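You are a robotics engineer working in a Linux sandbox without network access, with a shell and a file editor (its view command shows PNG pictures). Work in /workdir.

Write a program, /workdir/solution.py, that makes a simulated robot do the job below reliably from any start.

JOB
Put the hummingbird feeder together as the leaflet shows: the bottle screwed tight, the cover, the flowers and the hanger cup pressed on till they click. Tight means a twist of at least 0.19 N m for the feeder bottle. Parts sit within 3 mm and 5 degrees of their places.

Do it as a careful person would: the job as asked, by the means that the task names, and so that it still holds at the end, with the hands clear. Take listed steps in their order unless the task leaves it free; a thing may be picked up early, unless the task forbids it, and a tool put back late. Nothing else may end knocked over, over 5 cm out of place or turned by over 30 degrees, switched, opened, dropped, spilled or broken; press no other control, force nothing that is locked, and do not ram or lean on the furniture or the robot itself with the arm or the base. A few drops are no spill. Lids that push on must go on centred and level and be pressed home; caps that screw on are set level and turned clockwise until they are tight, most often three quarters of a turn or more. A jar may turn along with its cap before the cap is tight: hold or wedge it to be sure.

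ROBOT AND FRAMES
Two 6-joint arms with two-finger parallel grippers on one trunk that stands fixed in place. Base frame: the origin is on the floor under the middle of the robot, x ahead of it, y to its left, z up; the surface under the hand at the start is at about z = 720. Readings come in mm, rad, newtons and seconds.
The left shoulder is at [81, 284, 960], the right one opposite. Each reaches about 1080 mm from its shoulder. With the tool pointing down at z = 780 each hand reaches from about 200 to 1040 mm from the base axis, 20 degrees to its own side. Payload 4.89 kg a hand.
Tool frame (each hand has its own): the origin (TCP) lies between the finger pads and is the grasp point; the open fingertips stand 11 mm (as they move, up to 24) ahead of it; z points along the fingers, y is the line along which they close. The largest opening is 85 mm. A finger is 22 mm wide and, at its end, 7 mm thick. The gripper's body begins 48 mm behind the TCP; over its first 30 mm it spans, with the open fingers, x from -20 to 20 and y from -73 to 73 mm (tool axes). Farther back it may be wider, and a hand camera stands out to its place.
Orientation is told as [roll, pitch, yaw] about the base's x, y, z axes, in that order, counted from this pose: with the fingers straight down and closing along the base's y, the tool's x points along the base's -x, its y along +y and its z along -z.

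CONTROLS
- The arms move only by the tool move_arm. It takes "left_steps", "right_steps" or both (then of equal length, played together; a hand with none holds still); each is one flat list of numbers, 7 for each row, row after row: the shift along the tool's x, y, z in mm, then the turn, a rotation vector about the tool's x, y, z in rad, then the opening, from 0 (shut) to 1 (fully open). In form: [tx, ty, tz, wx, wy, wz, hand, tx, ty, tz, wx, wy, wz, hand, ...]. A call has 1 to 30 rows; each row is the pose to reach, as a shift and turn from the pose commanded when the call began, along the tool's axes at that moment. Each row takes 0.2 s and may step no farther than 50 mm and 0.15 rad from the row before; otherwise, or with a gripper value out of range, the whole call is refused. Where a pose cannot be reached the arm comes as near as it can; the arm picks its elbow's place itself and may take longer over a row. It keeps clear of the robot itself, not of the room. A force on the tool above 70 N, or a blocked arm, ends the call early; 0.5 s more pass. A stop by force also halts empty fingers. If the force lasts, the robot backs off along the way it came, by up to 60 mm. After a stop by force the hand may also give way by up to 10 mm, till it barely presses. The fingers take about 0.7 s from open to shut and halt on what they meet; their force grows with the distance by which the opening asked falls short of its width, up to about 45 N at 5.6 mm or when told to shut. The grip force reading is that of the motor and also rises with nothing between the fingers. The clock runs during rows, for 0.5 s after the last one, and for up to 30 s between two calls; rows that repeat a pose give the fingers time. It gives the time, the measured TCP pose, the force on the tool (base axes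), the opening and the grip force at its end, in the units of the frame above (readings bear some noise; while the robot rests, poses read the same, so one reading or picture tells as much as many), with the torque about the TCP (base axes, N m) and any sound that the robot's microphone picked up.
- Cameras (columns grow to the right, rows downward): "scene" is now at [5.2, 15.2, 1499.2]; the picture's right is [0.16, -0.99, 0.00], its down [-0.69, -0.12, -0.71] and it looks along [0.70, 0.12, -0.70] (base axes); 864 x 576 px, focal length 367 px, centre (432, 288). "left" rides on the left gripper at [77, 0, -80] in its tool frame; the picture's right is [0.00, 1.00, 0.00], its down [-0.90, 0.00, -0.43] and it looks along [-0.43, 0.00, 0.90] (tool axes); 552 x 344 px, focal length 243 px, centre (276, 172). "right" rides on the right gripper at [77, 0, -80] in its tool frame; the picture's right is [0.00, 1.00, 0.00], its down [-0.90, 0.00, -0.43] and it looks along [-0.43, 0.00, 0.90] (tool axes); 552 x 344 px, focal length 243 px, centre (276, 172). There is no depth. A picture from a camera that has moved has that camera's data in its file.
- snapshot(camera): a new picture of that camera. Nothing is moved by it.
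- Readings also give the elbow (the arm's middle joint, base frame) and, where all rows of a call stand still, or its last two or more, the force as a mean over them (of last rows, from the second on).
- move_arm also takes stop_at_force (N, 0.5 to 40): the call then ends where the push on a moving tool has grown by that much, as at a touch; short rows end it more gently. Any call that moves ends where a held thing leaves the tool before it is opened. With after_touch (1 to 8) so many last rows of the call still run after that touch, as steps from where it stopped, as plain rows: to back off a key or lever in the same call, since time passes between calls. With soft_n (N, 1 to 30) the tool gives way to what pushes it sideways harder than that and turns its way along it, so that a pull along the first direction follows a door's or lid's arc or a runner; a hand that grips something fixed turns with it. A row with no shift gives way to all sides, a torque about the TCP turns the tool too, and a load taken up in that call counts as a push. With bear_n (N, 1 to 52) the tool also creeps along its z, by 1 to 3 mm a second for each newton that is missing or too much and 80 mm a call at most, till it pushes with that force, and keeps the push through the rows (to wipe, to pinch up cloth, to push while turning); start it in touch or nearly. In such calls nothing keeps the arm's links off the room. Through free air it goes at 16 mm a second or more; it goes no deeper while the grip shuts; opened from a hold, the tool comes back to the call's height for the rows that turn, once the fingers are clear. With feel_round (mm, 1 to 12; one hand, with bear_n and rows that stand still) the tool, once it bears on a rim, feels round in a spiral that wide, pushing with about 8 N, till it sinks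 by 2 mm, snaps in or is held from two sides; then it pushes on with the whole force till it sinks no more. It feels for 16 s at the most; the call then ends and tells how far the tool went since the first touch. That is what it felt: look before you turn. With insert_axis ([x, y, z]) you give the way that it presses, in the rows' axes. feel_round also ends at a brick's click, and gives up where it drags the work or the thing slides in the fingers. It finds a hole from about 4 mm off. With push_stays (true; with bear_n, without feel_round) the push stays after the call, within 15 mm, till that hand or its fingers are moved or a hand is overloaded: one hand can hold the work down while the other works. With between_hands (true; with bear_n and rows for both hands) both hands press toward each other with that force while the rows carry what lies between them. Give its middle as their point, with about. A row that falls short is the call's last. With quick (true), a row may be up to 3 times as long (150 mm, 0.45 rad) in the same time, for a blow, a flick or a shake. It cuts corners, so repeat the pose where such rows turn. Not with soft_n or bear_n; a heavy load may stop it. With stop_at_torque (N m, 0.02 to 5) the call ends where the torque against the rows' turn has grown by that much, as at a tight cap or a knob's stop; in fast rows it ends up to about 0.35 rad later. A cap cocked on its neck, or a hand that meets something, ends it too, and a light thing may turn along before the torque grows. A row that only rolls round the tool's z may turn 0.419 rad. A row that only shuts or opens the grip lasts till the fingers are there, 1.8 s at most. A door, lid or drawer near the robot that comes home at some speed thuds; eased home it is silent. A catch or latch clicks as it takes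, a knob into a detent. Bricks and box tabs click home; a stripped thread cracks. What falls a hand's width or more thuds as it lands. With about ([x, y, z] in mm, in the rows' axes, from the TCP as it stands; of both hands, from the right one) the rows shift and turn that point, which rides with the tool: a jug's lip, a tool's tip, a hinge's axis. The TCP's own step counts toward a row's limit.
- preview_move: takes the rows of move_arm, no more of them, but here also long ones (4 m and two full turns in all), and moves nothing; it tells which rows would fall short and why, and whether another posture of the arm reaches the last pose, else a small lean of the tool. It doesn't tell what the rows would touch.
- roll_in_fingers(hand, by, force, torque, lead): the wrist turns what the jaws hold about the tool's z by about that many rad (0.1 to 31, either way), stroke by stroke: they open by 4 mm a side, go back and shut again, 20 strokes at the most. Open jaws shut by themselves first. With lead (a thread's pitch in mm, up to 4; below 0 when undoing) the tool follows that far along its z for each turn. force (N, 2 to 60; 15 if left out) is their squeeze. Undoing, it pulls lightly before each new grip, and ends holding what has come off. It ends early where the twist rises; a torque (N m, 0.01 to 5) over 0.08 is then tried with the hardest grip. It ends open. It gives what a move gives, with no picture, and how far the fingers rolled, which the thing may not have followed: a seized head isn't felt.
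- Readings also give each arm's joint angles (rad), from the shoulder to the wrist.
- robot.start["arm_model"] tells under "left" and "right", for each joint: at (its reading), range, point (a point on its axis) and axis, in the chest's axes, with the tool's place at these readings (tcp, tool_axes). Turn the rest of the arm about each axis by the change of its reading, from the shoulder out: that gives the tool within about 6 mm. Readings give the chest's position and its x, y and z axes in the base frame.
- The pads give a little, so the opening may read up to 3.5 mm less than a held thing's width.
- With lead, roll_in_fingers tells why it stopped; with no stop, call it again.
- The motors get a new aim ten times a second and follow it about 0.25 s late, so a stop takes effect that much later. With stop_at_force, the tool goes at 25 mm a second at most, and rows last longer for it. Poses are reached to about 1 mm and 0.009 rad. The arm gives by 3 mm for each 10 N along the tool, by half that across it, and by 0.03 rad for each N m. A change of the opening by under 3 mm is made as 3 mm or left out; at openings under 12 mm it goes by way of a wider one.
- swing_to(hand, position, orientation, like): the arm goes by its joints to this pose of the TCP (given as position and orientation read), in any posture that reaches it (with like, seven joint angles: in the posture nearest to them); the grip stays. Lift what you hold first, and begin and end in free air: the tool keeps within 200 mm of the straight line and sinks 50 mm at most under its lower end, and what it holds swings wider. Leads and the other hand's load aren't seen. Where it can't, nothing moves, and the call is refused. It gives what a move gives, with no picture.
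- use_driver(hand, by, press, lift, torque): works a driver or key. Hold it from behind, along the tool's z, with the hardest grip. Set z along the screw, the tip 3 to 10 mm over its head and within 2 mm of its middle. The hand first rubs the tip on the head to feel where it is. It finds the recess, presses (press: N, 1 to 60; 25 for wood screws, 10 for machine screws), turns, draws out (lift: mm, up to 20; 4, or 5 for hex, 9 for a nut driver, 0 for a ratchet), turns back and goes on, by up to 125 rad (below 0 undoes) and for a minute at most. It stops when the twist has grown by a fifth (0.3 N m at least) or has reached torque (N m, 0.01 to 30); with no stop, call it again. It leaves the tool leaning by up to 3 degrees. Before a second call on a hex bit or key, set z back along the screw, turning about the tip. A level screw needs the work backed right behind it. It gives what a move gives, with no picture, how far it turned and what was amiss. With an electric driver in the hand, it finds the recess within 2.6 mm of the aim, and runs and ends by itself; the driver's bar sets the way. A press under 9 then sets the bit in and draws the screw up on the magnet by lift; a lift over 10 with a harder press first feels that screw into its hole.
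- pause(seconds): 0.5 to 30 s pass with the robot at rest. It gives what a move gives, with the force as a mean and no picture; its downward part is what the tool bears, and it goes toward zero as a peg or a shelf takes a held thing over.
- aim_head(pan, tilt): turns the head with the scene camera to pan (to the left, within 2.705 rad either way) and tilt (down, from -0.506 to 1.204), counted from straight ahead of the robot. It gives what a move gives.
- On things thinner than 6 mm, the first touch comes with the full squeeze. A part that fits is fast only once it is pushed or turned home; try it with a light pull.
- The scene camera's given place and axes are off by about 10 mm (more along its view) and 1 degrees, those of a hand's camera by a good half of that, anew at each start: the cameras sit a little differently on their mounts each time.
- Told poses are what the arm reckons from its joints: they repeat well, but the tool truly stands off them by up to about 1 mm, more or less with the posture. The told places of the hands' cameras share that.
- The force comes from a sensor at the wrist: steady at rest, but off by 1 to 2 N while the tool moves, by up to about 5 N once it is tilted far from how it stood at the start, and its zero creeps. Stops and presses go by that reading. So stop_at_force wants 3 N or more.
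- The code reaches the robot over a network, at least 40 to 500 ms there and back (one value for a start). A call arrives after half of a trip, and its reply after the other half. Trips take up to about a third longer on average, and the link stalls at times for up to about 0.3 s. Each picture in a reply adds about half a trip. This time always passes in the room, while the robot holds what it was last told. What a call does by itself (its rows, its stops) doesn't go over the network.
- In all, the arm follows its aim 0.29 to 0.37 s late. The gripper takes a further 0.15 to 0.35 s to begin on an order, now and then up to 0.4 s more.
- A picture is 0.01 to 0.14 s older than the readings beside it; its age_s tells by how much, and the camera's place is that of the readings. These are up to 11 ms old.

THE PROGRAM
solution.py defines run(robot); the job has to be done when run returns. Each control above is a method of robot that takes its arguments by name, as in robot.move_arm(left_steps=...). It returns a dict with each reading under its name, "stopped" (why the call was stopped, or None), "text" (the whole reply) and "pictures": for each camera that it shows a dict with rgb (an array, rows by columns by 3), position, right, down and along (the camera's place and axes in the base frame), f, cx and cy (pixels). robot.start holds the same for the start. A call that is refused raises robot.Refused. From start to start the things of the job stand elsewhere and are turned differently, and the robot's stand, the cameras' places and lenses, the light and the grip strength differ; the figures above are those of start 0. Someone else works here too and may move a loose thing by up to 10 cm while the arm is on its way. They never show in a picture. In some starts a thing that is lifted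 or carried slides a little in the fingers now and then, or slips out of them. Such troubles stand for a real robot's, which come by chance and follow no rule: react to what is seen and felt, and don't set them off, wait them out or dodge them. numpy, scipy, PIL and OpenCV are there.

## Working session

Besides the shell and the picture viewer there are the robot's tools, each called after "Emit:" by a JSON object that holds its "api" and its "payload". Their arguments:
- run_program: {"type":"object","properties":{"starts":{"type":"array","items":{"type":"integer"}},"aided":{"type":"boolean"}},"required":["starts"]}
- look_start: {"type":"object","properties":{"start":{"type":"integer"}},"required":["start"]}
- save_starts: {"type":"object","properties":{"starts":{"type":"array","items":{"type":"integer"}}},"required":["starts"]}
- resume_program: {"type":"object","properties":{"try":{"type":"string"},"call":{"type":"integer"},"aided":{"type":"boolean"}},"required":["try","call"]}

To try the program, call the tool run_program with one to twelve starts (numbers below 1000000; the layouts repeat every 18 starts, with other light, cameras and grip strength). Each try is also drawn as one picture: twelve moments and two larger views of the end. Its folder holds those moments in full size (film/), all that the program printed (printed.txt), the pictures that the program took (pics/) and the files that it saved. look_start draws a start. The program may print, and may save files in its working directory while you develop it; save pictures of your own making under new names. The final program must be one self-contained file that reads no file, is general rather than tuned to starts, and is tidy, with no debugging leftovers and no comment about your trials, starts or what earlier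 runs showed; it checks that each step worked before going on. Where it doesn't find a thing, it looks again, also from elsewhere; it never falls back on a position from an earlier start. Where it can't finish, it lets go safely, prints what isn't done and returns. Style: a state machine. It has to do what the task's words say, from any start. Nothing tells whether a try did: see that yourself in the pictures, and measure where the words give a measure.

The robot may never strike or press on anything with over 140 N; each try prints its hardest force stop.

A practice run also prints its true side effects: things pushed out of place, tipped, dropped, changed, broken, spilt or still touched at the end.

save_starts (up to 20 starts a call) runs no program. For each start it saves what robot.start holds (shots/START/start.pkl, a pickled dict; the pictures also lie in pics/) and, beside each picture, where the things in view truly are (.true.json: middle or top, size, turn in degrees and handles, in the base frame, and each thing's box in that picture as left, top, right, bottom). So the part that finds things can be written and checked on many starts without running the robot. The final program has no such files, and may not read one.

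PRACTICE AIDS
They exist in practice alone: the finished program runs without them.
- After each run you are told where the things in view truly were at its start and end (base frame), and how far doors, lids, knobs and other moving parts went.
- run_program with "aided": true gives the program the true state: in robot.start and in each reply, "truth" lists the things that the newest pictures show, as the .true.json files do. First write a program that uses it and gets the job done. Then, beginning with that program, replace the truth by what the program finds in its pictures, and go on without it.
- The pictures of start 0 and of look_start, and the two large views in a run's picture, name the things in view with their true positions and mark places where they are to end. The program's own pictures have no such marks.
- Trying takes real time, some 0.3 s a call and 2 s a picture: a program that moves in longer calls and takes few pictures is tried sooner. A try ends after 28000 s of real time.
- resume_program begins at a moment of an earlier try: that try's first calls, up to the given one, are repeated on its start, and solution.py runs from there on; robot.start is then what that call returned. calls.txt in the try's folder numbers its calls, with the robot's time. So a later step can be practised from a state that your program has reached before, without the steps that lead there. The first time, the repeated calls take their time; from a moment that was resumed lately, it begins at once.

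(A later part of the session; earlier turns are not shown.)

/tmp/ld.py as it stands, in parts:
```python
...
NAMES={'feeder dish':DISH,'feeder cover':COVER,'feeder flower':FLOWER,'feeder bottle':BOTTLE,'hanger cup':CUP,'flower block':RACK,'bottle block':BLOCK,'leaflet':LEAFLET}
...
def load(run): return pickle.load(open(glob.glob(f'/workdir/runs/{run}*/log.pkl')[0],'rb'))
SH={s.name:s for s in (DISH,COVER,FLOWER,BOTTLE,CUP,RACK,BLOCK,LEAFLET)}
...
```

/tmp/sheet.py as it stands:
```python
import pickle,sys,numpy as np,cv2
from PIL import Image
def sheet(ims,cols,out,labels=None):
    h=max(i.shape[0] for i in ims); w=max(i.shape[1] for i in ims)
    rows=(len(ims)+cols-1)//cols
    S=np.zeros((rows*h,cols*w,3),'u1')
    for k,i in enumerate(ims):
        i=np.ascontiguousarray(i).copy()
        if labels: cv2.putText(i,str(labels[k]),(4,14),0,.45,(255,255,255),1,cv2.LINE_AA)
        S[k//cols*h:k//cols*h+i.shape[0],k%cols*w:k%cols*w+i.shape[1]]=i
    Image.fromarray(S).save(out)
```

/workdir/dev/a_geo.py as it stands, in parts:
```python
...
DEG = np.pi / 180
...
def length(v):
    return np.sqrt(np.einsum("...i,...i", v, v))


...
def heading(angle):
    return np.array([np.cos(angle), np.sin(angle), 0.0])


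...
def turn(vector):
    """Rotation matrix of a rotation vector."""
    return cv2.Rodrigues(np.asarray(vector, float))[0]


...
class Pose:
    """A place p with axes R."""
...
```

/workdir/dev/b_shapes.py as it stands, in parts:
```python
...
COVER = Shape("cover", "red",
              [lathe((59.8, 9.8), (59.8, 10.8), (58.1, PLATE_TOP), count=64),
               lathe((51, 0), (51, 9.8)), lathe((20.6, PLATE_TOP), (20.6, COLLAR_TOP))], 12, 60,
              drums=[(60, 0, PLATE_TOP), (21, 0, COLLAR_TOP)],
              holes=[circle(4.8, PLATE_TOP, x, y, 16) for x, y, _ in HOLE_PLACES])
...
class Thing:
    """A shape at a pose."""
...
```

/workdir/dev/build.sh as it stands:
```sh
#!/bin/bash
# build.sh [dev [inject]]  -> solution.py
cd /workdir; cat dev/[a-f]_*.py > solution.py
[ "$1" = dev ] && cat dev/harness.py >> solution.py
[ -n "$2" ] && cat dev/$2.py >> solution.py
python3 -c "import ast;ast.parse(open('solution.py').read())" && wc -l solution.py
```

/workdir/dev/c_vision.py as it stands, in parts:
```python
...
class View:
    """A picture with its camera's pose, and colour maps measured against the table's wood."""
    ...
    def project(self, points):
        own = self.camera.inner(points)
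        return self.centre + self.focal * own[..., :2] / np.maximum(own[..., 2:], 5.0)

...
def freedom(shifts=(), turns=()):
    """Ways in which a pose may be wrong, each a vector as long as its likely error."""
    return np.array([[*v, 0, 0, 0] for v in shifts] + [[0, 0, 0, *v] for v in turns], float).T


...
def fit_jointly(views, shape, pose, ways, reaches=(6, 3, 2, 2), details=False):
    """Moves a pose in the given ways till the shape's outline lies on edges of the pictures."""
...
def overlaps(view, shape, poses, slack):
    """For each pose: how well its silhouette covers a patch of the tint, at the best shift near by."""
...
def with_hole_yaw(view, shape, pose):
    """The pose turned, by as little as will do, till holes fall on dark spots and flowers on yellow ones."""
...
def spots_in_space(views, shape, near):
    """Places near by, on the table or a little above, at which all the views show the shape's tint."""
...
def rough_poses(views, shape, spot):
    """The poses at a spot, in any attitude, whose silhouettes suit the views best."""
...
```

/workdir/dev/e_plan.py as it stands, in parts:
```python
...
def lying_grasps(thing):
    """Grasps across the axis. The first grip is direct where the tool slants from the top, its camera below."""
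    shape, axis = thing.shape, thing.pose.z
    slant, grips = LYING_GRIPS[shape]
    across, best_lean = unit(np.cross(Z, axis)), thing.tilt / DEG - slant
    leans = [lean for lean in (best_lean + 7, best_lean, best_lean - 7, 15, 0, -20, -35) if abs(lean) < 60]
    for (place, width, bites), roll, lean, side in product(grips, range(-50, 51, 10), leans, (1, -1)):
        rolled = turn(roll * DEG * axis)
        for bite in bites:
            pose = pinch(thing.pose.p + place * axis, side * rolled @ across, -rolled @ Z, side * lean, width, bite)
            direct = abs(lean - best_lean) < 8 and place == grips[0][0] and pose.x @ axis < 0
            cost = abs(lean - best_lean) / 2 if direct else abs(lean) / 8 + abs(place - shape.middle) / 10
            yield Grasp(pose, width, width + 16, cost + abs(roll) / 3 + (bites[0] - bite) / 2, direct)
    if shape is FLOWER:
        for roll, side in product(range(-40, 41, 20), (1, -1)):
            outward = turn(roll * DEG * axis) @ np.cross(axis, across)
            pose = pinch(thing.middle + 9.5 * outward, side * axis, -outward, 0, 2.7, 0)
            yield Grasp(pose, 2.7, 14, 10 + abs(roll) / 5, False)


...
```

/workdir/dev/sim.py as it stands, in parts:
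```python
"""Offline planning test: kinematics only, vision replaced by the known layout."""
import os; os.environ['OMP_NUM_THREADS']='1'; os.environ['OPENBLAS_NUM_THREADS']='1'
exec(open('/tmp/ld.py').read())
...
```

```bash
cd /workdir; cp dev/e_plan.py /tmp/e_plan.bak; sed -i 's/best_lean - 7, 15, 0, -20, -35) if abs(lean) < 60\]/best_lean - 7, 15, 0, -20, -35, -50) if abs(lean) < 60]/' dev/e_plan.py; python3 dev/sim.py "[66,104,114]" | cut -c1-250; cp /tmp/e_plan.bak dev/e_plan.py; dev/build.sh dev inject
```

```text
66 BAD cpu5 rows608 at[640  60] lays:di,fl low:[] ['choose: no hand can take the flower'] part flower [1077.  -37.  734.] tilt63 dir70 
104 BAD cpu5 rows563 at[540  20] lays:di low:[] ['choose: no hand can take the flower'] part flower [1031.  -41.  734.] tilt63 dir-126 
114 BAD cpu5 rows468 at[700 120] lays:di low:[] ['choose: no hand can take the flower'] part flower [1113. -303.  734.] tilt63 dir-127 
2220 solution.py
```

Emit:
{"api": "run_program", "payload": {"starts": [3031,3032,3034,3035], "aided": true}}

```text
start 3031: the program ran to its end; ended at 1033 s after 333 calls; force stops 0; side effects: none; picture: runs/054_start3031/film.png
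truly, at the start (base frame, mm): feeder dish middle [715.0, 197.0, 733.0], turned 88.0 degrees; feeder cover middle [737.0, 383.0, 736.0], turned 30.0 degrees; feeder flower middle [864.0, 276.0, 732.0], turned 54.0 degrees; feeder flower middle [786.0, 57.0, 732.0], turned 145.0 degrees; feeder flower middle [672.0, -41.0, 729.0], turned -28.0 degrees; feeder flower middle [796.0, -141.0, 732.0], turned -63.0 degrees; feeder bottle middle [958.0, 153.0, 748.0], turned -63.0 degrees; hanger cup middle [701.0, 607.0, 744.0], turned -135.0 degrees; flower block middle [716.0, -45.0, 729.0], turned -93.0 degrees; bottle block middle [860.0, 30.0, 732.0], turned -90.0 degrees
truly, at the end (base frame, mm): feeder dish middle [715.0, 197.0, 733.0], turned 88.0 degrees; feeder cover middle [634.0, 171.0, 751.0], turned 30.0 degrees; feeder flower middle [864.0, 276.0, 732.0], turned 54.0 degrees; feeder flower middle [786.0, 57.0, 732.0], turned 145.0 degrees; feeder flower middle [672.0, -41.0, 729.0], turned -28.0 degrees; feeder flower middle [796.0, -141.0, 732.0], turned -63.0 degrees; feeder bottle middle [958.0, 153.0, 748.0], turned -63.0 degrees; hanger cup middle [701.0, 607.0, 744.0], turned -135.0 degrees
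mount: INJECTED drop of the cover
choose: no hand can take the cover
choose: no hand can take the cover
choose: no hand can take the cover
choose: no hand can take the cover
choose: no hand can take the cover
choose: no hand can take the cover
choose: no hand can take the cover
not done: the cover is not on; 4 flowers are not in; the bottle is not screwed tight; the hanger cup is not on

start 3032: the program ran to its end; ended at 2076 s after 870 calls; force stops 0; side effects: hf moat on the floor; picture: runs/054_start3032/film.png
truly, at the start (base frame, mm): feeder dish middle [678.0, 305.0, 733.0], turned 107.0 degrees; feeder cover middle [910.0, 396.0, 736.0], turned 71.0 degrees; feeder flower middle [883.0, 41.0, 732.0], turned 91.0 degrees; feeder flower middle [739.0, -87.0, 732.0], turned 47.0 degrees; feeder flower middle [1022.0, 233.0, 732.0], turned 122.0 degrees; feeder flower middle [886.0, -94.0, 732.0], turned 55.0 degrees; feeder bottle middle [737.0, 33.0, 748.0], turned 11.0 degrees; hanger cup middle [855.0, 532.0, 744.0], turned -114.0 degrees; flower block middle [825.0, -15.0, 729.0], turned -90.0 degrees
truly, at the end (base frame, mm): feeder dish middle [643.0, 217.0, 733.0], turned 95.0 degrees; feeder cover middle [643.0, 217.0, 756.0], turned 95.0 degrees; feeder flower middle [611.0, 244.0, 754.0], turned 61.0 degrees; feeder flower middle [674.0, 190.0, 754.0], turned 18.0 degrees; feeder flower middle [616.0, 186.0, 754.0], turned -141.0 degrees; feeder flower middle [669.0, 248.0, 754.0], turned 89.0 degrees; feeder bottle middle [643.0, 217.0, 831.0], turned -97.0 degrees
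mount: INJECTED drop of the cover
the cover is pressed home
mount: INJECTED drop of the flower
the flower is pressed home
mount: INJECTED drop of the flower
the flower is pressed home
mount: INJECTED drop of the flower
the flower is pressed home
the flower is pressed home
mount: INJECTED drop of the bottle
the bottle is in the collar
the bottle took 3.0 turns and 0.35 N m; it stands -0.2 mm off its seat
mount: INJECTED drop of the cup
choose: no cup is to be seen
choose: no cup is to be seen
choose: no cup is to be seen
choose: no cup is to be seen
choose: no cup is to be seen
choose: no cup is to be seen
choose: no cup is to be seen
not done: the hanger cup is not on

start 3034: the program ran to its end; ended at 998 s after 345 calls; force stops 0; side effects: none; picture: runs/054_start3034/film.png
truly, at the start (base frame, mm): feeder dish middle [807.0, 234.0, 733.0], turned -168.0 degrees; feeder cover middle [627.0, 523.0, 736.0], turned -162.0 degrees; feeder flower middle [805.0, 21.0, 732.0], turned 83.0 degrees; feeder flower middle [650.0, -203.0, 732.0], turned -35.0 degrees; feeder flower middle [889.0, -174.0, 732.0], turned 147.0 degrees; feeder flower middle [650.0, -19.0, 732.0], turned 138.0 degrees; feeder bottle middle [736.0, -269.0, 749.0], turned -158.0 degrees; hanger cup middle [624.0, 274.0, 744.0], turned -100.0 degrees; flower block middle [725.0, -115.0, 729.0], turned -90.0 degrees; leaflet middle [1046.0, 349.0, 853.0], turned -96.0 degrees; bottle block middle [860.0, -70.0, 732.0], turned -90.0 degrees
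truly, at the end (base frame, mm): feeder dish middle [679.0, 123.0, 733.0], turned 179.0 degrees; feeder cover middle [670.0, 126.0, 760.0], turned 180.0 degrees; feeder flower middle [805.0, 21.0, 732.0], turned 83.0 degrees; feeder flower middle [650.0, -203.0, 732.0], turned -35.0 degrees; feeder flower middle [889.0, -174.0, 732.0], turned 147.0 degrees; feeder flower middle [650.0, -19.0, 732.0], turned 138.0 degrees; feeder bottle middle [736.0, -269.0, 749.0], turned -158.0 degrees; hanger cup middle [564.0, 206.0, 744.0], turned 162.0 degrees
mount: INJECTED drop of the cover
choose: no hand can take the cover
choose: no hand can take the cover
choose: no hand can take the cover
choose: no hand can take the cover
choose: no hand can take the cover
choose: no hand can take the cover
choose: no hand can take the cover
not done: the cover is not on; 4 flowers are not in; the bottle is not screwed tight; the hanger cup is not on

start 3035: the program ran to its end; ended at 988 s after 347 calls; force stops 0; side effects: hf cover on the floor; picture: runs/054_start3035/film.png
truly, at the start (base frame, mm): feeder dish middle [911.0, 177.0, 733.0], turned -174.0 degrees; feeder cover middle [890.0, 401.0, 736.0], turned 111.0 degrees; feeder flower middle [852.0, -263.0, 732.0], turned -176.0 degrees; feeder flower middle [725.0, 142.0, 732.0], turned -166.0 degrees; feeder flower middle [962.0, 13.0, 732.0], turned 45.0 degrees; feeder flower middle [699.0, -116.0, 732.0], turned 107.0 degrees; feeder bottle middle [693.0, 19.0, 748.0], turned -100.0 degrees; hanger cup middle [759.0, 265.0, 744.0], turned -177.0 degrees; flower block middle [825.0, -115.0, 729.0], turned -90.0 degrees
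truly, at the end (base frame, mm): 
mount: INJECTED drop of the cover
choose: no cover is to be seen
choose: no cover is to be seen
choose: no cover is to be seen
choose: no cover is to be seen
choose: no cover is to be seen
choose: no cover is to be seen
choose: no cover is to be seen
not done: the cover is not on; 4 flowers are not in; the bottle is not screwed tight; the hanger cup is not on
```

```bash
cd /workdir; for s in 3031 3034 3035; do echo == $s; grep -E "INJECT|stray|# true |map cover" runs/054_start$s/trace.txt | head -9 | cut -c1-170; done; grep -E "INJECT" runs/054_start3032/trace.txt | grep -v PRINT; grep -E "# true cup" runs/054_start3032/trace.txt | head -2
```

```text
== 3031
   # map cover [736. 383. 736.] tilt0.0 s0.94 ERR[-0.6  0.1  0.5] truetilt0
   # INJECT cover [-33.  -8.  23.]
   # PRINT mount: INJECTED drop of the cover
   # map cover [638. 174. 736.] tilt0.0 s0.68 ERR[  4.    3.5 -14.5] truetilt17
   # true cover [((634.0, 171.0, 751.0), 17)] 4 views
   # map cover [638. 175. 736.] tilt0.0 s0.66 ERR[  4.4   3.8 -14.5] truetilt17
   # true cover [((634.0, 171.0, 751.0), 17)] 4 views
   # map cover [638. 175. 736.] tilt0.0 s0.68 ERR[  4.1   3.9 -14.5] truetilt17
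   # true cover [((634.0, 171.0, 751.0), 17)] 4 views
== 3034
   # map cover [628. 523. 736.] tilt0.0 s0.88 ERR[0.8 0.4 0.5] truetilt0
   # INJECT cover [-14.   4.  14.]
   # PRINT mount: INJECTED drop of the cover
   # pic 33 stray cover [668. 126. 749.] tilt172.6 s0.64 ERR[ -1.6  -0.3 -10.6] truetilt10 propped
   # true cover [((670.0, 126.0, 760.0), 10)] 4 views
   # pic 48 stray cover [668. 126. 749.] tilt172.2 s0.66 ERR[ -2.1  -0.4 -10.8] truetilt10 propped
   # true cover [((670.0, 126.0, 760.0), 10)] 4 views
   # pic 63 stray cover [668. 126. 749.] tilt171.5 s0.66 ERR[ -2.2  -0.4 -11.2] truetilt10 propped
   # true cover [((670.0, 126.0, 760.0), 10)] 4 views
== 3035
   # map cover [890. 402. 736.] tilt0.0 s0.93 ERR[-0.3  0.7  0.5] truetilt0
   # INJECT cover [-38.   3.  19.]
   # PRINT mount: INJECTED drop of the cover
   # pic 33 stray cover [599. 203. 743.] tilt3.8 s0.60 
   # true cover [] 4 views
   # pic 48 stray cover [601. 204. 744.] tilt3.4 s0.58 propped
   # true cover [] 4 views
   # pic 63 stray cover [602. 204. 745.] tilt3.2 s0.59 propped
   # true cover [] 4 views
   # INJECT cover [-18.  39.  20.]
   # INJECT flower [-17.   5.  11.]
   # INJECT flower [-9.  1. 21.]
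   # INJECT flower [ -1. -13.  19.]
   # INJECT bottle [-5. -1.  8.]
   # INJECT cup [ 7. -6. 18.]
   # true cup [] 4 views
   # true cup [] 4 views
```

```bash
cd /workdir; sed -n 1,262p dev/c_vision.py
```

```text
# -------------------------------------------------------------------------------------- vision

TINT_LEVEL = {"red": 0.6, "yellow": 0.42, "clear": 0.22, "white": 0.3}
LEAST_STEP = {"red": 0.25, "yellow": 0.2, "clear": 0.1, "white": 0.15, "dark": 0.12, "hole": 0.2, "black": 0.3}
EDGE_NOISE = 0.35


def sample(image, pixels):
    flat = pixels.reshape(1, -1, 2).astype(np.float32)
    pieces = [cv2.remap(image, flat[:, k:k + 30000], None, cv2.INTER_LINEAR,
                        borderMode=cv2.BORDER_REPLICATE)[0] for k in range(0, flat.shape[1], 30000)]
    return np.concatenate(pieces).reshape(pixels.shape[:-1] + image.shape[2:])


def paint(canvas, pixels, value=1):
    hull = cv2.convexHull(np.clip(pixels, -9000, 9000).astype(np.float32))
    cv2.fillConvexPoly(canvas, np.round(hull * 16).astype(np.int32), value, shift=4)


class View:
    """A picture with its camera's pose, and colour maps measured against the table's wood."""

    def __init__(self, picture, camera, wood=None):
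        self.rgb = picture["rgb"].astype(np.float32)
        self.camera, self.focal = camera, picture["f"]
        self.centre = np.array([picture["cx"], picture["cy"]]) - 0.5
        self.size = np.array(self.rgb.shape[1::-1])
        self.hidden = np.zeros(self.rgb.shape[:2], np.float32)
        r, g, b = np.log(cv2.GaussianBlur(self.rgb, (0, 0), 0.7) + 8).transpose(2, 0, 1)
        if wood is None:
            pixels = self.project(corners(np.arange(500, 1000, 10), np.arange(-350, 600, 10), [TABLE]))
            pixels = pixels[self.shows(pixels)]
            wood = [np.median(sample(channel, pixels)) for channel in (r - g, b - g, g)]
        self.wood = wood
        warm, blue, bright = r - g - wood[0], b - g - wood[1], g - wood[2]
        grey = np.minimum(blue - warm, 0.6)
        self.maps = {"red": np.minimum(warm, 1.3),
                     "yellow": np.minimum(-blue - 1.5 * np.maximum(warm, 0), 1.0),
                     "clear": grey + np.minimum(bright + 0.6, 0),
                     "white": grey + np.minimum(bright + 0.5, 0),
                     "black": grey - 0.5 * bright,
                     "dark": -r,
                     "hole": -np.log(np.maximum(np.exp(r) - np.exp(g), 0) + 25)}

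    def project(self, points):
        own = self.camera.inner(points)
        return self.centre + self.focal * own[..., :2] / np.maximum(own[..., 2:], 5.0)

    def scale_at(self, point):
        """Pixels to the millimetre."""
        return self.focal / max(self.camera.inner(point)[2], 20.0)

    def rays(self, pixels):
        flat = (pixels - self.centre) / self.focal
        return np.concatenate([flat, np.ones(flat.shape[:-1] + (1,))], axis=-1)

    def point_at(self, pixel, z):
        ray = self.camera.R @ self.rays(pixel)
        return self.camera.p + ray * (z - self.camera.p[2]) / min(ray[2], -0.05)

    def shows(self, pixels, border=3):
        inside = np.all((pixels > border) & (pixels < self.size - 1 - border), axis=-1)
        return inside & (sample(self.hidden, pixels) < 0.5)

    def without(self, solids, margin=2):
        """The same view, blind wherever these solids appear."""
        cover = np.zeros_like(self.hidden)
        for solid in solids:
            ahead = solid[self.camera.inner(solid)[:, 2] > 10]
            if len(ahead) > 2:
                paint(cover, self.project(ahead))
        grown = cv2.dilate(cover, cv2.getStructuringElement(cv2.MORPH_ELLIPSE, (2 * margin + 1,) * 2))
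        view = object.__new__(View)
        view.__dict__ = dict(self.__dict__, hidden=np.maximum(self.hidden, grown))
        return view

    def mask(self, tint):
        return np.clip((self.maps[tint] / TINT_LEVEL[tint] - 1) * 2 + 0.5, 0, 1) * (1 - self.hidden)


def solids_of(*things):
    return [thing.pose.outer(solid) for thing in things for solid in thing.shape.solids]


def outline(view, solids, pose):
    """Points (own axes) on the outline of a union of convex solids, and their normals in the picture."""
    hulls = []
    for solid in solids:
        pixels = view.project(pose.outer(solid))
        order = cv2.convexHull(pixels.astype(np.float32), returnPoints=False)[:, 0]
        sides = np.roll(pixels[order], -1, axis=0) - pixels[order]
        hulls.append((solid[order], pixels[order], length(sides), unit(sides[:, ::-1] * (1, -1))))
    points, normals = [], []
    for hull in hulls:
        corner, _, lengths, normal = hull
        along = np.concatenate([[0], np.cumsum(lengths)])
        steps = np.linspace(0, along[-1], int(np.clip(along[-1] / 2.5, 16, 160)), endpoint=False)
        k = np.minimum(np.searchsorted(along, steps, "right") - 1, len(corner) - 1)
        share = (steps - along[k]) / (lengths[k] + 1e-9)
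        own = corner[k] + share[:, None] * (np.roll(corner, -1, axis=0)[k] - corner[k])
        pixels, free = view.project(pose.outer(own)), np.ones(len(k), bool)
        for other in hulls:
            if other is not hull:
                free &= (pixels @ other[3].T - np.sum(other[1] * other[3], axis=1)).max(axis=1) > 0.7
        points.append(own[free])
        normals.append(normal[k][free])
    return np.vstack(points), np.vstack(normals)


def find_edges(view, tint, pixels, normals, reach):
    """Where, along each normal, the tint falls off; nan where it doesn't."""
    offsets = np.arange(-reach - 3, reach + 3.1, 0.5)
    profile = sample(view.maps[tint], pixels[:, None] + offsets[:, None] * normals[:, None])
    total = np.concatenate([np.zeros((len(pixels), 1)), np.cumsum(profile, axis=1)], axis=1)
    mean = (total[:, 5:] - total[:, :-5]) / 5
    fall = mean[:, :-6] - mean[:, 6:]
    offsets = offsets[5:-5]
    best = np.argmax(np.minimum(fall, 4 * LEAST_STEP[tint] + 0.2 * fall)
                     * (1 - 0.4 * (offsets / (reach + 1)) ** 2), axis=1)
    found = fall[np.arange(len(best)), best] > LEAST_STEP[tint]
    edge, near = offsets[best], np.linspace(-2.5, 2.5, 11)
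    for _ in range(2):
        colours = sample(view.rgb, pixels[:, None] + (edge[:, None] + near)[..., None] * normals[:, None])
        outer = colours[:, -2:].mean(axis=1, keepdims=True)
        contrast = colours[:, :2].mean(axis=1, keepdims=True) - outer
        inside = np.sum((colours - outer) * contrast, axis=2) / (np.sum(contrast ** 2, axis=2) + 1e-6)
        edge = edge + 5.5 * (np.clip(inside, 0, 1).mean(axis=1) - 0.5)
    return np.where(found & view.shows(pixels + edge[:, None] * normals), edge, np.nan)


def freedom(shifts=(), turns=()):
    """Ways in which a pose may be wrong, each a vector as long as its likely error."""
    return np.array([[*v, 0, 0, 0] for v in shifts] + [[0, 0, 0, *v] for v in turns], float).T


@dataclass
class Fit:
    pose: Pose
    support: float      # share of the visible outline that lies on an edge
    seen: float         # share of the outline that is visible
    surprise: float     # how far the pose moved, in likely errors


class Edges:
    """Points on a shape's outline in a view, each with the edge of the picture that it should lie on."""

    def __init__(self, view, shape, pose, reach, details):
        curves = [] if shape.tint == "dark" else [(shape.tint, shape.solids)]
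        curves += [(shape.tint, [ring]) for ring in shape.rings if view.scale_at(pose.p) > 0.7]
        curves += [("hole" if shape.tint == "red" else "dark", [rim]) for rim in shape.holes if details]
        curves += [("yellow", solids_of(Thing(FLOWER, flower))) for flower in shape.flowers if details]
        self.view, self.whole, rows = view, 0, [np.zeros((0, 6))]
        for tint, solids in curves:
            own, normals = outline(view, solids, pose)
            pixels = view.project(pose.outer(own))
            self.whole += len(own)
            shown = view.shows(pixels)
            if shown.any():
                own, normals, pixels = own[shown], normals[shown], pixels[shown]
                targets = np.sum(pixels * normals, axis=1) + find_edges(view, tint, pixels, normals, reach)
                rows.append(np.column_stack([own, normals, targets]))
        rows = np.vstack(rows)
        self.visible, rows = len(rows), rows[np.isfinite(rows[:, 5])]
        self.points, self.normals, self.targets = rows[:, :3], rows[:, 3:5], rows[:, 5]

    def misses(self, pose):
        return np.sum(self.view.project(pose.outer(self.points)) * self.normals, axis=1) - self.targets

    def slopes(self, pose, pivot):
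        """How the misses change with a shift, and with a turn about the pivot."""
        world, camera = pose.outer(self.points), self.view.camera
        own = camera.inner(world)
        slope = np.column_stack([self.normals, -np.sum(self.normals * own[:, :2], axis=1) / own[:, 2]])
        slope = slope * self.view.focal / own[:, 2:] @ camera.R.T
        return np.hstack([slope, np.cross(world - pivot, slope)])


def fit_jointly(views, shape, pose, ways, reaches=(6, 3, 2, 2), details=False):
    """Moves a pose in the given ways till the shape's outline lies on edges of the pictures."""
    start, pivot, amounts = pose, pose.p + shape.middle * pose.z, np.zeros(ways.shape[1])
    for reach in reaches:
        edges = [Edges(view, shape, pose, reach, details) for view in views]
        visible = sum(each.visible for each in edges)
        seen = visible / max(sum(each.whole for each in edges), 1)
        edges = [each for each in edges if len(each.points) >= 6]
        if not edges:
            return Fit(start, 0.0, seen, 0.0)
        for softness in (reach / 2, reach / 3, reach / 4):
            misses = np.concatenate([each.misses(pose) for each in edges])
            jacobian = np.vstack([each.slopes(pose, pose.p + shape.middle * pose.z) for each in edges]) @ ways
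            weight = min(1.0, 40 * len(edges) / len(misses)) / EDGE_NOISE ** 2 / (1 + (misses / softness) ** 2)
            amounts -= np.linalg.solve(jacobian.T * weight @ jacobian + np.eye(len(amounts)),
                                       jacobian.T @ (weight * misses) + amounts)
            turns = [turn(vector) for vector in (ways[3:] * amounts).T if vector.any()]
            pose = start.turned(reduce(np.matmul, turns, np.eye(3)), pivot).shifted(ways[:3] @ amounts)
    support = sum(np.exp(-(each.misses(pose) / 1.2) ** 2).sum() for each in edges) / visible
    return Fit(pose, support, seen, length(amounts))


def fit_outline(view, *arguments, **options):
    return fit_jointly([view], *arguments, **options)


def overlaps(view, shape, poses, slack):
    """For each pose: how well its silhouette covers a patch of the tint, at the best shift near by."""
    middle = poses[0].p + shape.middle * poses[0].z
    centre, scale = view.project(middle), view.scale_at(middle)
    zoom = 9.0 / (shape.radius * scale)
    extent = max(np.abs(view.project(pose.outer(solid)) - centre).max()
                 for pose in poses for solid in shape.solids)
    half, play = int(min(extent * zoom, 70)) + 5, int(slack * scale * zoom)
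    to_window = np.hstack([zoom * np.eye(2), (half + play - zoom * centre)[:, None]])
    mask, known = (cv2.warpAffine(cv2.GaussianBlur(image, (0, 0), max(0.4 / zoom, 0.3)), to_window,
                                  (2 * (half + play) + 1,) * 2)
                   for image in (view.mask(shape.tint), 1 - view.hidden))
    results = []
    for pose in poses:
        fine = np.zeros((4 * (2 * half + 1),) * 2, np.float32)
        for solid in shape.solids:
            paint(fine, ((view.project(pose.outer(solid)) - centre) * zoom + half) * 4 + 1.5)
        body = cv2.resize(fine, (2 * half + 1,) * 2, interpolation=cv2.INTER_AREA)
        around = cv2.dilate(body, cv2.getStructuringElement(cv2.MORPH_ELLIPSE, (9, 9))) - body
        common, stray, area = (cv2.matchTemplate(image, kernel, cv2.TM_CCORR)
                               for image, kernel in ((mask, body), (mask, around), (known, body)))
        share = common / (np.maximum(area, 0.75 * body.sum()) + stray + 1e-6)
        row, column = np.unravel_index(np.argmax(share), share.shape)
        own = pose.p + shape.middle * pose.z
        moved = view.point_at(view.project(own) + (np.array([column, row]) - play) / zoom, own[2])
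        results.append((float(share[row, column]), pose.shifted(moved - own)))
    return results


def top_view(view, image, z, step, area):
    """An image as seen from straight above on the plane at this height, and its pixels' places."""
    xs, ys = (np.arange(low, high, step) for low, high in area)
    places = np.stack([*np.meshgrid(xs, ys, indexing="ij"), np.full((len(xs), len(ys)), z)], axis=-1)
    pixels = view.project(places)
    return sample(image, pixels), view.shows(pixels, 0), places


def peaks(response, least, spacing, most):
    """Indices of the highest local maxima."""
    highest = cv2.dilate(response, np.ones((spacing, spacing)))
    found = np.argwhere((response == highest) & (response > least))
    chosen = []
    for index in found[np.argsort(-response[tuple(found.T)])]:
        if all(np.abs(index - other).max() > spacing / 2 for other in chosen):
            chosen.append(tuple(index))
        if len(chosen) == most:
            break
    return chosen


def table_freedom(shape, pose, slack=20.0):
    lying = abs(pose.z[2]) < 0.98
    turns = [0.4 * Z] * bool(lying or shape.holes or shape.flowers) + [0.4 * pose.z] * (shape is FLOWER)
    return freedom([slack * X, slack * Y], turns)


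def with_hole_yaw(view, shape, pose):
    """The pose turned, by as little as will do, till holes fall on dark spots and flowers on yellow ones."""
    yaws = np.arange(-180, 180) * DEG if shape.flowers else np.arange(-45, 45) * DEG
```

```bash
cd /workdir; sed -n 262,394p dev/c_vision.py
```

```text
    yaws = np.arange(-180, 180) * DEG if shape.flowers else np.arange(-45, 45) * DEG
    turns = np.array([pose.R @ turn(yaw * Z) for yaw in yaws])
    evidence = -0.1 * np.abs(yaws)
    for rim in shape.holes:
        pixels = view.project(pose.p + (rim + rim.mean(axis=0)) / 2 @ turns.transpose(0, 2, 1))
        dark = sample(view.maps["hole"], pixels)
        evidence += np.mean(np.clip(dark - np.median(dark), 0, 0.8) * view.shows(pixels), axis=1)
    for flower in shape.flowers:
        pixels = view.project(pose.p + flower.outer(circle(10, 23, count=16)) @ turns.transpose(0, 2, 1))
        evidence += np.mean(sample(view.mask("yellow"), pixels), axis=1)
    return Pose(pose.p, turns[np.argmax(evidence)])


def with_spoke_yaw(view, pose):
    """The dish's pose turned so that a spoke lies along its x."""
    yaws = np.arange(-30, 30) * DEG
    points = np.array([[r * heading(yaw + k * 60 * DEG) + RING_Z * Z for k in range(6) for r in (65, 69, 73)]
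                       for yaw in yaws])
    pixels = view.project(pose.outer(points))
    red = sample(view.maps["red"], pixels) * view.shows(pixels)
    profile = np.convolve(np.tile(red.sum(axis=1), 3), np.hanning(9), "same")[len(yaws):2 * len(yaws)]
    return Pose(pose.p, pose.R @ turn(yaws[np.argmax(profile)] * Z))


def with_details(view, shape, pose, slack=20.0):
    """The dish or the cover fitted closely, with its turn from the spokes or holes."""
    pose = with_spoke_yaw(view, pose) if shape is DISH else with_hole_yaw(view, shape, pose)
    return fit_outline(view, shape, pose, table_freedom(shape, pose, slack), (2, 2), True)


def detect_feeder(view, shape, area):
    """The dish, whatever sits on it, is found by its perch ring: a thin red line."""
    step = 2.5
    top, shown, places = top_view(view, view.maps["red"], TABLE + RING_Z, step,
                                  [(low - 90, high + 90) for low, high in area])
    lines = np.clip((top - cv2.GaussianBlur(top, (0, 0), 3)) / 0.12, 0, 1) * shown
    radii = step * np.hypot(*np.mgrid[-36:37, -36:37])
    ring = (np.abs(radii - RING_RADIUS) < 2.2).astype(np.float32)
    response = cv2.filter2D(lines.astype(np.float32), -1, ring / ring.sum(), borderType=cv2.BORDER_CONSTANT)
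    things = []
    for index in peaks(response, 0.25, 15, 3):
        pose = resting(shape, places[index])
        fit = fit_outline(view, shape, pose, table_freedom(DISH, pose), (4, 2, 2))
        if fit.seen > 0.3 and fit.support > 0.35:
            score = 0.3 + (min(response[index], 0.7) + fit.support) / 2.5
            things.append(Thing(shape, with_details(view, shape, fit.pose).pose, score))
    return things


def detect_part(view, shape, area):
    """A part is found as a patch of its tint, on which each way of lying is then tried."""
    step = shape.radius / 4
    mask = cv2.GaussianBlur(view.mask(shape.tint), (0, 0), 1.0)
    top, shown, places = top_view(view, mask, TABLE + min(shape.middle, shape.radius), step, area)
    top *= shown
    response = cv2.GaussianBlur(top, (0, 0), 2.5) - 0.8 * cv2.GaussianBlur(top, (0, 0), 7)
    things = []
    for index in peaks(response, 0.15, 7, shape.count + 4):
        poses = [resting(shape, places[index], tilt, yaw, spin) for tilt in shape.tilts
                 for yaw, spin in (product(shape.yaws, shape.spins[::2]) if tilt % 180 else product([0], shape.spins))]
        matches = sorted(overlaps(view, shape, poses, 1.5 * shape.radius), key=lambda match: -match[0])
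        if matches[0][0] < 0.45:
            continue
        tried, rivals = [], []
        for share, pose in matches:
            if share > matches[0][0] - 0.2 and len(tried) < 7 and all(pose.z @ z < 0.9 for z in tried):
                tried.append(pose.z)
                rivals.append(settle(view, shape, pose))
        things.append(max(rivals, key=lambda thing: thing.score))
    return [thing for thing in things if thing.score > (0.5 if shape is LEAFLET else 0.6)]


def settle(view, shape, pose):
    """A resting thing fitted from a rough pose, and scored."""
    fit = fit_outline(view, shape, pose, table_freedom(shape, pose))
    if shape is FLOWER:
        poses = [Pose(fit.pose.p, fit.pose.R @ turn(spin * DEG * Z)) for spin in shape.spins]
        pose = max(overlaps(view, shape, poses, 3), key=lambda match: match[0])[1]
        fit = fit_outline(view, shape, pose, table_freedom(shape, pose), (3, 2))
    if fit.seen < 0.55 or fit.support < 0.3:
        return Thing(shape, fit.pose)
    pose = with_details(view, shape, fit.pose).pose if shape.holes else fit.pose
    return Thing(shape, pose, (overlaps(view, shape, [pose], 0)[0][0] + fit.support) / 2)


def edge_contrast(view, shape, pose):
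    """How clearly the edges of a block's top show, from 0 to 1."""
    half, steps = shape.boxes[0][1], np.linspace(-0.9, 0.9, 12)[:, None]
    pairs = [[side * (half[k] + d) * np.eye(3)[k] + steps * half[1 - k] * np.eye(3)[1 - k] + shape.middle * Z
              for k in (0, 1) for side in (-1, 1)] for d in (-2.5, 2.5)]
    inner, outer = sample(view.maps["dark"], view.project(pose.outer(np.array(pairs))))
    return np.mean(np.minimum(np.abs(inner - outer) / 0.2, 1))


def detect_block(view, shape, area):
    """The wooden blocks hardly differ from the table: they are found by their dark holes."""
    step = np.ptp(shape.holes[0][:, 1]) / 6
    top, shown, places = top_view(view, view.maps["dark"], TABLE + shape.middle, step, area)
    plain = top_view(view, np.maximum(view.mask("red"), view.hidden), TABLE + shape.middle, step, area)[0]
    plain = cv2.GaussianBlur(np.maximum(plain, ~shown), (0, 0), 5) < 0.25
    response = (cv2.GaussianBlur(top, (0, 0), 1.5) - cv2.GaussianBlur(top, (0, 0), 4)) * plain
    spots = [places[index] for index in peaks(response, 0.08, 9, 40 if shape is RACK else 10)]
    if shape is RACK:
        poses = [resting(shape, (a + b) / 2, yaw=bearing(b - a) / DEG) for a, b in combinations(spots, 2)
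                 if abs(length(b - a) - 150) < 9
                 and all(length(np.array(spots) - (a + k * (b - a) / 3)).min() < 6 for k in (1, 2))]
    else:
        poses = [resting(shape, spot) for spot in spots]
    things = []
    for pose in poses:
        fit = fit_outline(view, shape, pose, table_freedom(shape, pose), (4, 2), True)
        if fit.seen > 0.7 and fit.support > 0.5:
            yaws = [0.0] if shape is RACK else np.arange(0, 90, 3) * DEG
            pose = max((Pose(fit.pose.p, fit.pose.R @ turn(yaw * Z)) for yaw in yaws),
                       key=lambda pose: edge_contrast(view, shape, pose))
            things.append(Thing(shape, pose, (fit.support + edge_contrast(view, shape, pose)) / 2))
    return [thing for thing in things if thing.score > 0.55]


def detect(view, shapes, area=TABLE_AREA):
    """The things of these shapes that rest on the table. Each one found hides what is in its outline."""
    found = []
    for shape in shapes:
        finder = detect_block if shape.tint == "dark" else detect_feeder if shape.rings else detect_part
        things = [thing for thing in finder(view, shape, area)
                  if all(low - 40 < c < high + 40 for c, (low, high) in zip(thing.middle, area))]
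        things = distinct(things)[:shape.count]
        if things and shape is not FLOWER:
            view = view.without(solids_of(*things), 1)
        found += things
    return found
```

```bash
cd /workdir; cat > /tmp/sc.py <<'E'
exec(open('/tmp/ld.py').read())
import os
def harvest():
    cases=[]
    for f in sorted(glob.glob('/workdir/runs/0[2-9]*/log.pkl')):
        if 'STATE search' not in open(f[:-7]+'trace.txt').read(): continue
        L=pickle.load(open(f,'rb')); prev=None
        for i,e in enumerate(L):
            s=e.get('search')
            if not s: continue
            n=len(s['views']); es=L[i-n+1:i+1]
            T={(tuple(t['centre']),t['tilt'],t['yaw']) for q in es for t in q['truth'] or [] if NAMES.get(t['name']) is SH[s['shape']]}
            D=[(x[1],x[2]) for q in L[:i+1] for x in q['notes'] if x[0]=='dish'][-1]
            key=(s['shape'],tuple(sorted(T)))
            if key==prev: continue
            prev=key
            cases.append(dict(name=f[14:-8]+f'#{i}',pics=[q['pic'] for q in es],dish=D,truth=sorted(T),**s))
    pickle.dump(cases,open('/tmp/cases.pkl','wb'))
def views_of(c):
    out=[]
    for pic,(p,R,h,w) in zip(c['pics'],c['views']):
        v=View(pic,Pose(p,R),w); v.hidden=h.astype(np.float32); out.append(v)
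    return out
if __name__=='__main__':
    harvest(); C=pickle.load(open('/tmp/cases.pkl','rb'))
    rows=[]
    for c in C:
        if c['shape']=='cover':
            print(c['name'],c['truth'],c['dish'][0].round(),c['near'].round())
            if c['name'][:3]=='054' and c['truth']:
                r=[]
                for v in views_of(c):
                    x,y=v.project(np.array(c['truth'][0][0])).astype(int); r.append(cv2.resize(cv2.getRectSubPix(v.rgb,(160,160),(float(x),float(y))),None,fx=2,fy=2))
                rows.append(np.hstack(r))
    cv2.imwrite('/tmp/o.png',np.vstack(rows)[...,::-1])
    print(len(C))
E
python3 /tmp/sc.py
```

```text
023_start37#29 [((933.0, 316.0, 736.0), 0, 80.0)] [659. 164. 720.] [948. 282. 745.]
024_start37#46 [((747.0, 174.0, 751.0), 17, 68.0)] [661. 162. 720.] [717. 169. 745.]
024_start39#33 [((601.0, 8.0, 752.0), 19, 10.0)] [540.  59. 720.] [585.  22. 745.]
024_start41#33 [((560.0, -61.0, 757.0), 0, -68.0)] [559. -60. 720.] [560. -61. 745.]
025_start42#33 [((740.0, 35.0, 750.0), 16, 76.0)] [660.  82. 720.] [702.  52. 745.]
025_start45#33 [((527.0, 240.0, 761.0), 8, -109.0)] [538. 202. 720.] [526. 237. 745.]
025_start47#33 [((582.0, 181.0, 757.0), 0, 83.0)] [582. 181. 720.] [582. 180. 745.]
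025_start51#33 [((643.0, 116.0, 762.0), 6, 131.0)] [661. 139. 720.] [641. 119. 745.]
027_start71#29 [((758.0, 410.0, 736.0), 0, -43.0)] [582. 204. 720.] [757. 415. 745.]
030_start3014#31 [((799.0, 357.0, 736.0), 0, 68.0)] [642. 221. 720.] [771. 342. 745.]
044_start3037#31 [((689.0, 301.0, 736.0), 0, 88.0)] [621. 145. 720.] [663. 282. 745.]
053_start3024#31 [((636.0, 382.0, 736.0), 0, 133.0)] [583.  24. 720.] [637. 341. 745.]
054_start3031#31 [((634.0, 171.0, 751.0), 17, 30.0)] [715. 198. 720.] [681. 189. 745.]
054_start3032#33 [((608.0, 300.0, 751.0), 17, 68.0)] [638. 223. 720.] [622. 257. 745.]
054_start3034#33 [((670.0, 126.0, 760.0), 10, 180.0)] [679. 122. 720.] [665. 126. 745.]
054_start3035#33 [] [601. 202. 720.] [563. 204. 745.]
67[ WARN:0@7.089] global loadsave.cpp:1063 imwrite_ Unsupported depth image for selected encoder is fallbacked to CV_8U.
```

View /tmp/o.png

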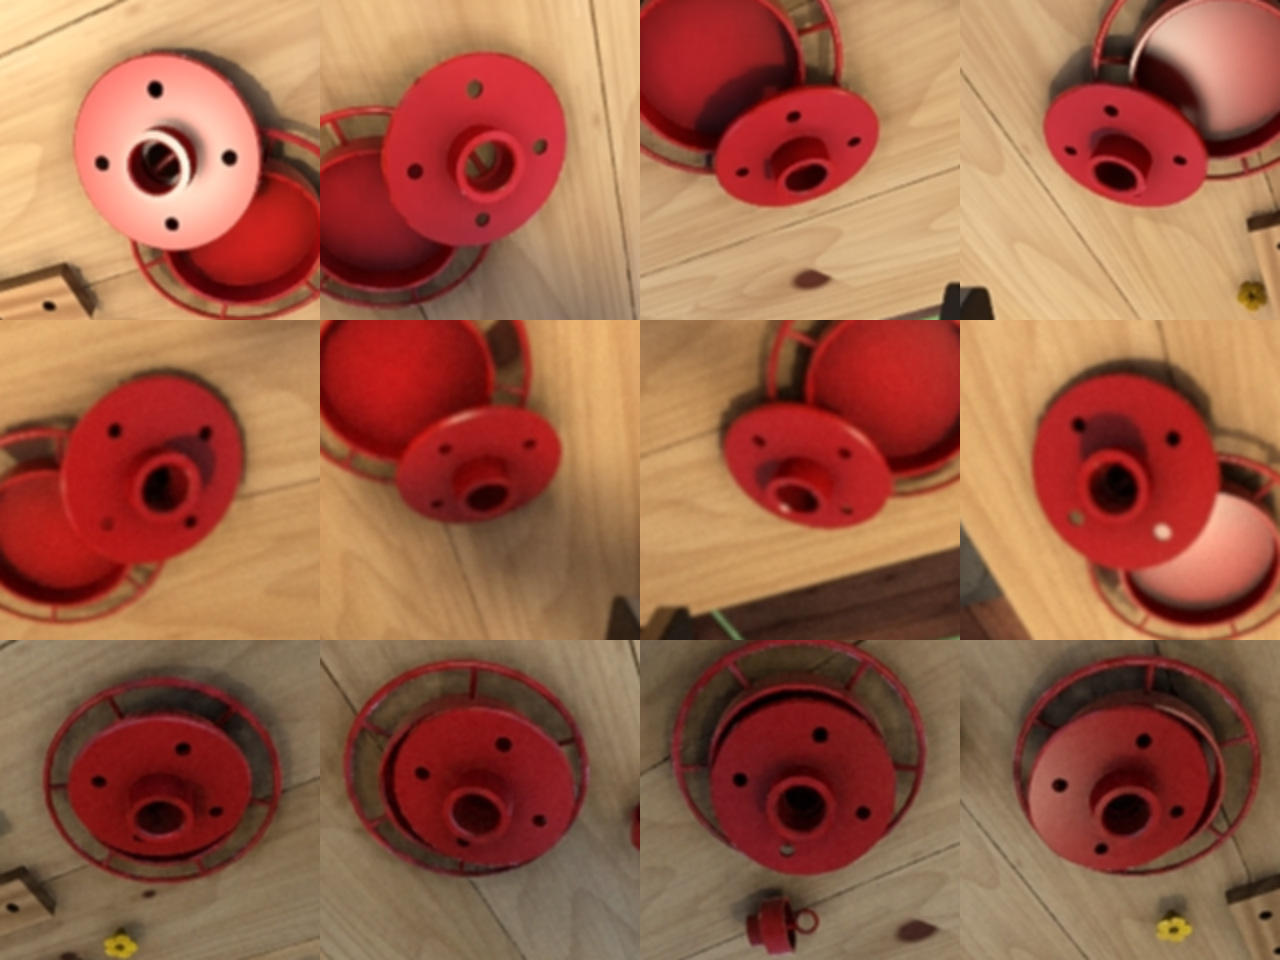

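```bash
cd /workdir; cat > /tmp/sc2.py <<'E'
import os; os.environ['OMP_NUM_THREADS']='1'; os.environ['OPENBLAS_NUM_THREADS']='1'
__name__='x'; exec(open('/tmp/sc.py').read())
C=pickle.load(open('/tmp/cases.pkl','rb'))
def cover_fit(views,pose):
    shape=COVER
    ways = freedom(8 * np.eye(3), [0.3 * pose.x, 0.3 * pose.y,0.4 * pose.z])
    pose = fit_jointly(views, shape, pose, ways, (10, 5, 3)).pose
    fit=max((fit_jointly(views, shape, with_hole_yaw(v,shape,pose), ways, (6,3,2), True) for v in views),key=lambda f:f.support)
    o=fit_jointly(views,shape,fit.pose,freedom([.01*X]),(2,))
    h=fit_jointly(views,replace(shape,solids=[shape.solids[0]*0+shape.holes[0][:1]*0],tint='red'),fit.pose,freedom([.01*X]),(2,),True) if 0 else None
    sh=np.mean([overlaps(view, shape, [fit.pose], 0)[0][0] for view in views])
    return fit,o.support,sh
for c in C:
    if c['shape']!='cover': continue
    views=views_of(c); D=c['dish'][0]; t0=time.time()
    starts=[('g',Pose(*g)) for g in c['guesses']]
    for spot in spots_in_space(views,COVER,c['near']): starts+=[('s',p) for p in rough_poses(views,COVER,spot) if p.z[2]>.7]
    for k in range(8):
        o=heading(k*45*DEG)
        for d,tl,z in ((25,-6,25),(85,17,14)): starts.append((f'd{d}',Pose(D+d*o+z*Z,turn(tl*DEG*np.cross(Z,o)))))
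    R=[]
    for tag,p in starts:
        f,o,sh=cover_fit(views,p); t=Thing(COVER,f.pose); e=length(ctr(t)-c['truth'][0][0]) if c['truth'] else 999
        R.append((f.support,o,sh,e,t.tilt/DEG,tag))
    good=[r for r in R if r[3]<4]; bad=[r for r in R if r[3]>=4]
    fm=lambda r:f'sup{r[0]:.2f} out{r[1]:.2f} sh{r[2]:.2f} e{r[3]:.1f} t{r[4]:.0f}'
    print(c['name'],c['truth'][0][1] if c['truth'] else '-', 'GOOD',fm(max(good)) if good else None,sorted({r[5] for r in good}),len(good),'BAD',fm(max(bad)) if bad else None,f'{time.time()-t0:.0f}s',flush=True)
E
python3 /tmp/sc2.py
```

```text
023_start37#29 0 GOOD sup0.93 out0.95 sh0.88 e1.0 t0 ['s'] 3 BAD sup0.48 out0.46 sh0.06 e395.4 t29 3s
024_start37#46 17 GOOD sup0.79 out0.81 sh0.72 e1.0 t16 ['d85', 's'] 3 BAD sup0.33 out0.48 sh0.62 e85.3 t7 5s
024_start39#33 19 GOOD sup0.78 out0.73 sh0.69 e0.6 t19 ['d85', 's'] 4 BAD sup0.32 out0.45 sh0.62 e77.0 t5 6s
024_start41#33 0 GOOD sup0.90 out0.86 sh0.74 e0.8 t0 ['g', 's'] 2 BAD sup0.27 out0.33 sh0.57 e30.8 t22 4s
025_start42#33 16 GOOD sup0.79 out0.79 sh0.72 e0.8 t16 ['d85', 's'] 4 BAD sup0.32 out0.48 sh0.58 e88.9 t7 6s
025_start45#33 8 GOOD sup0.69 out0.57 sh0.65 e0.7 t8 ['d25', 's'] 4 BAD sup0.23 out0.24 sh0.50 e42.8 t25 5s
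025_start47#33 0 GOOD sup0.81 out0.77 sh0.68 e0.5 t0 ['g'] 1 BAD sup0.26 out0.34 sh0.53 e32.0 t24 4s
025_start51#33 6 GOOD sup0.74 out0.65 sh0.67 e0.3 t6 ['d25', 's'] 6 BAD sup0.25 out0.31 sh0.48 e42.6 t20 4s
027_start71#29 0 GOOD sup0.88 out0.86 sh0.77 e0.8 t1 ['s'] 2 BAD sup0.36 out0.62 sh0.36 e273.2 t9 3s
030_start3014#31 0 GOOD sup0.88 out0.89 sh0.80 e0.2 t0 ['s'] 3 BAD sup0.39 out0.64 sh0.62 e211.3 t3 4s
044_start3037#31 0 GOOD None [] 0 BAD sup0.38 out0.58 sh0.67 e170.7 t8 5s
053_start3024#31 0 GOOD sup0.87 out0.86 sh0.77 e0.4 t0 ['s'] 3 BAD sup0.33 out0.51 sh0.50 e373.6 t3 3s
054_start3031#31 17 GOOD sup0.76 out0.70 sh0.56 e0.6 t17 ['d85'] 1 BAD sup0.32 out0.48 sh0.53 e83.6 t3 4s
054_start3032#33 17 GOOD sup0.68 out0.78 sh0.72 e1.6 t17 ['d85', 's'] 5 BAD sup0.32 out0.48 sh0.60 e82.4 t7 4s
054_start3034#33 10 GOOD sup0.66 out0.55 sh0.73 e0.9 t9 ['d25', 'g', 's'] 5 BAD sup0.29 out0.32 sh0.56 e34.3 t20 4s
054_start3035#33 - GOOD None [] 0 BAD sup0.37 out0.57 sh0.62 e999.0 t4 3s
```

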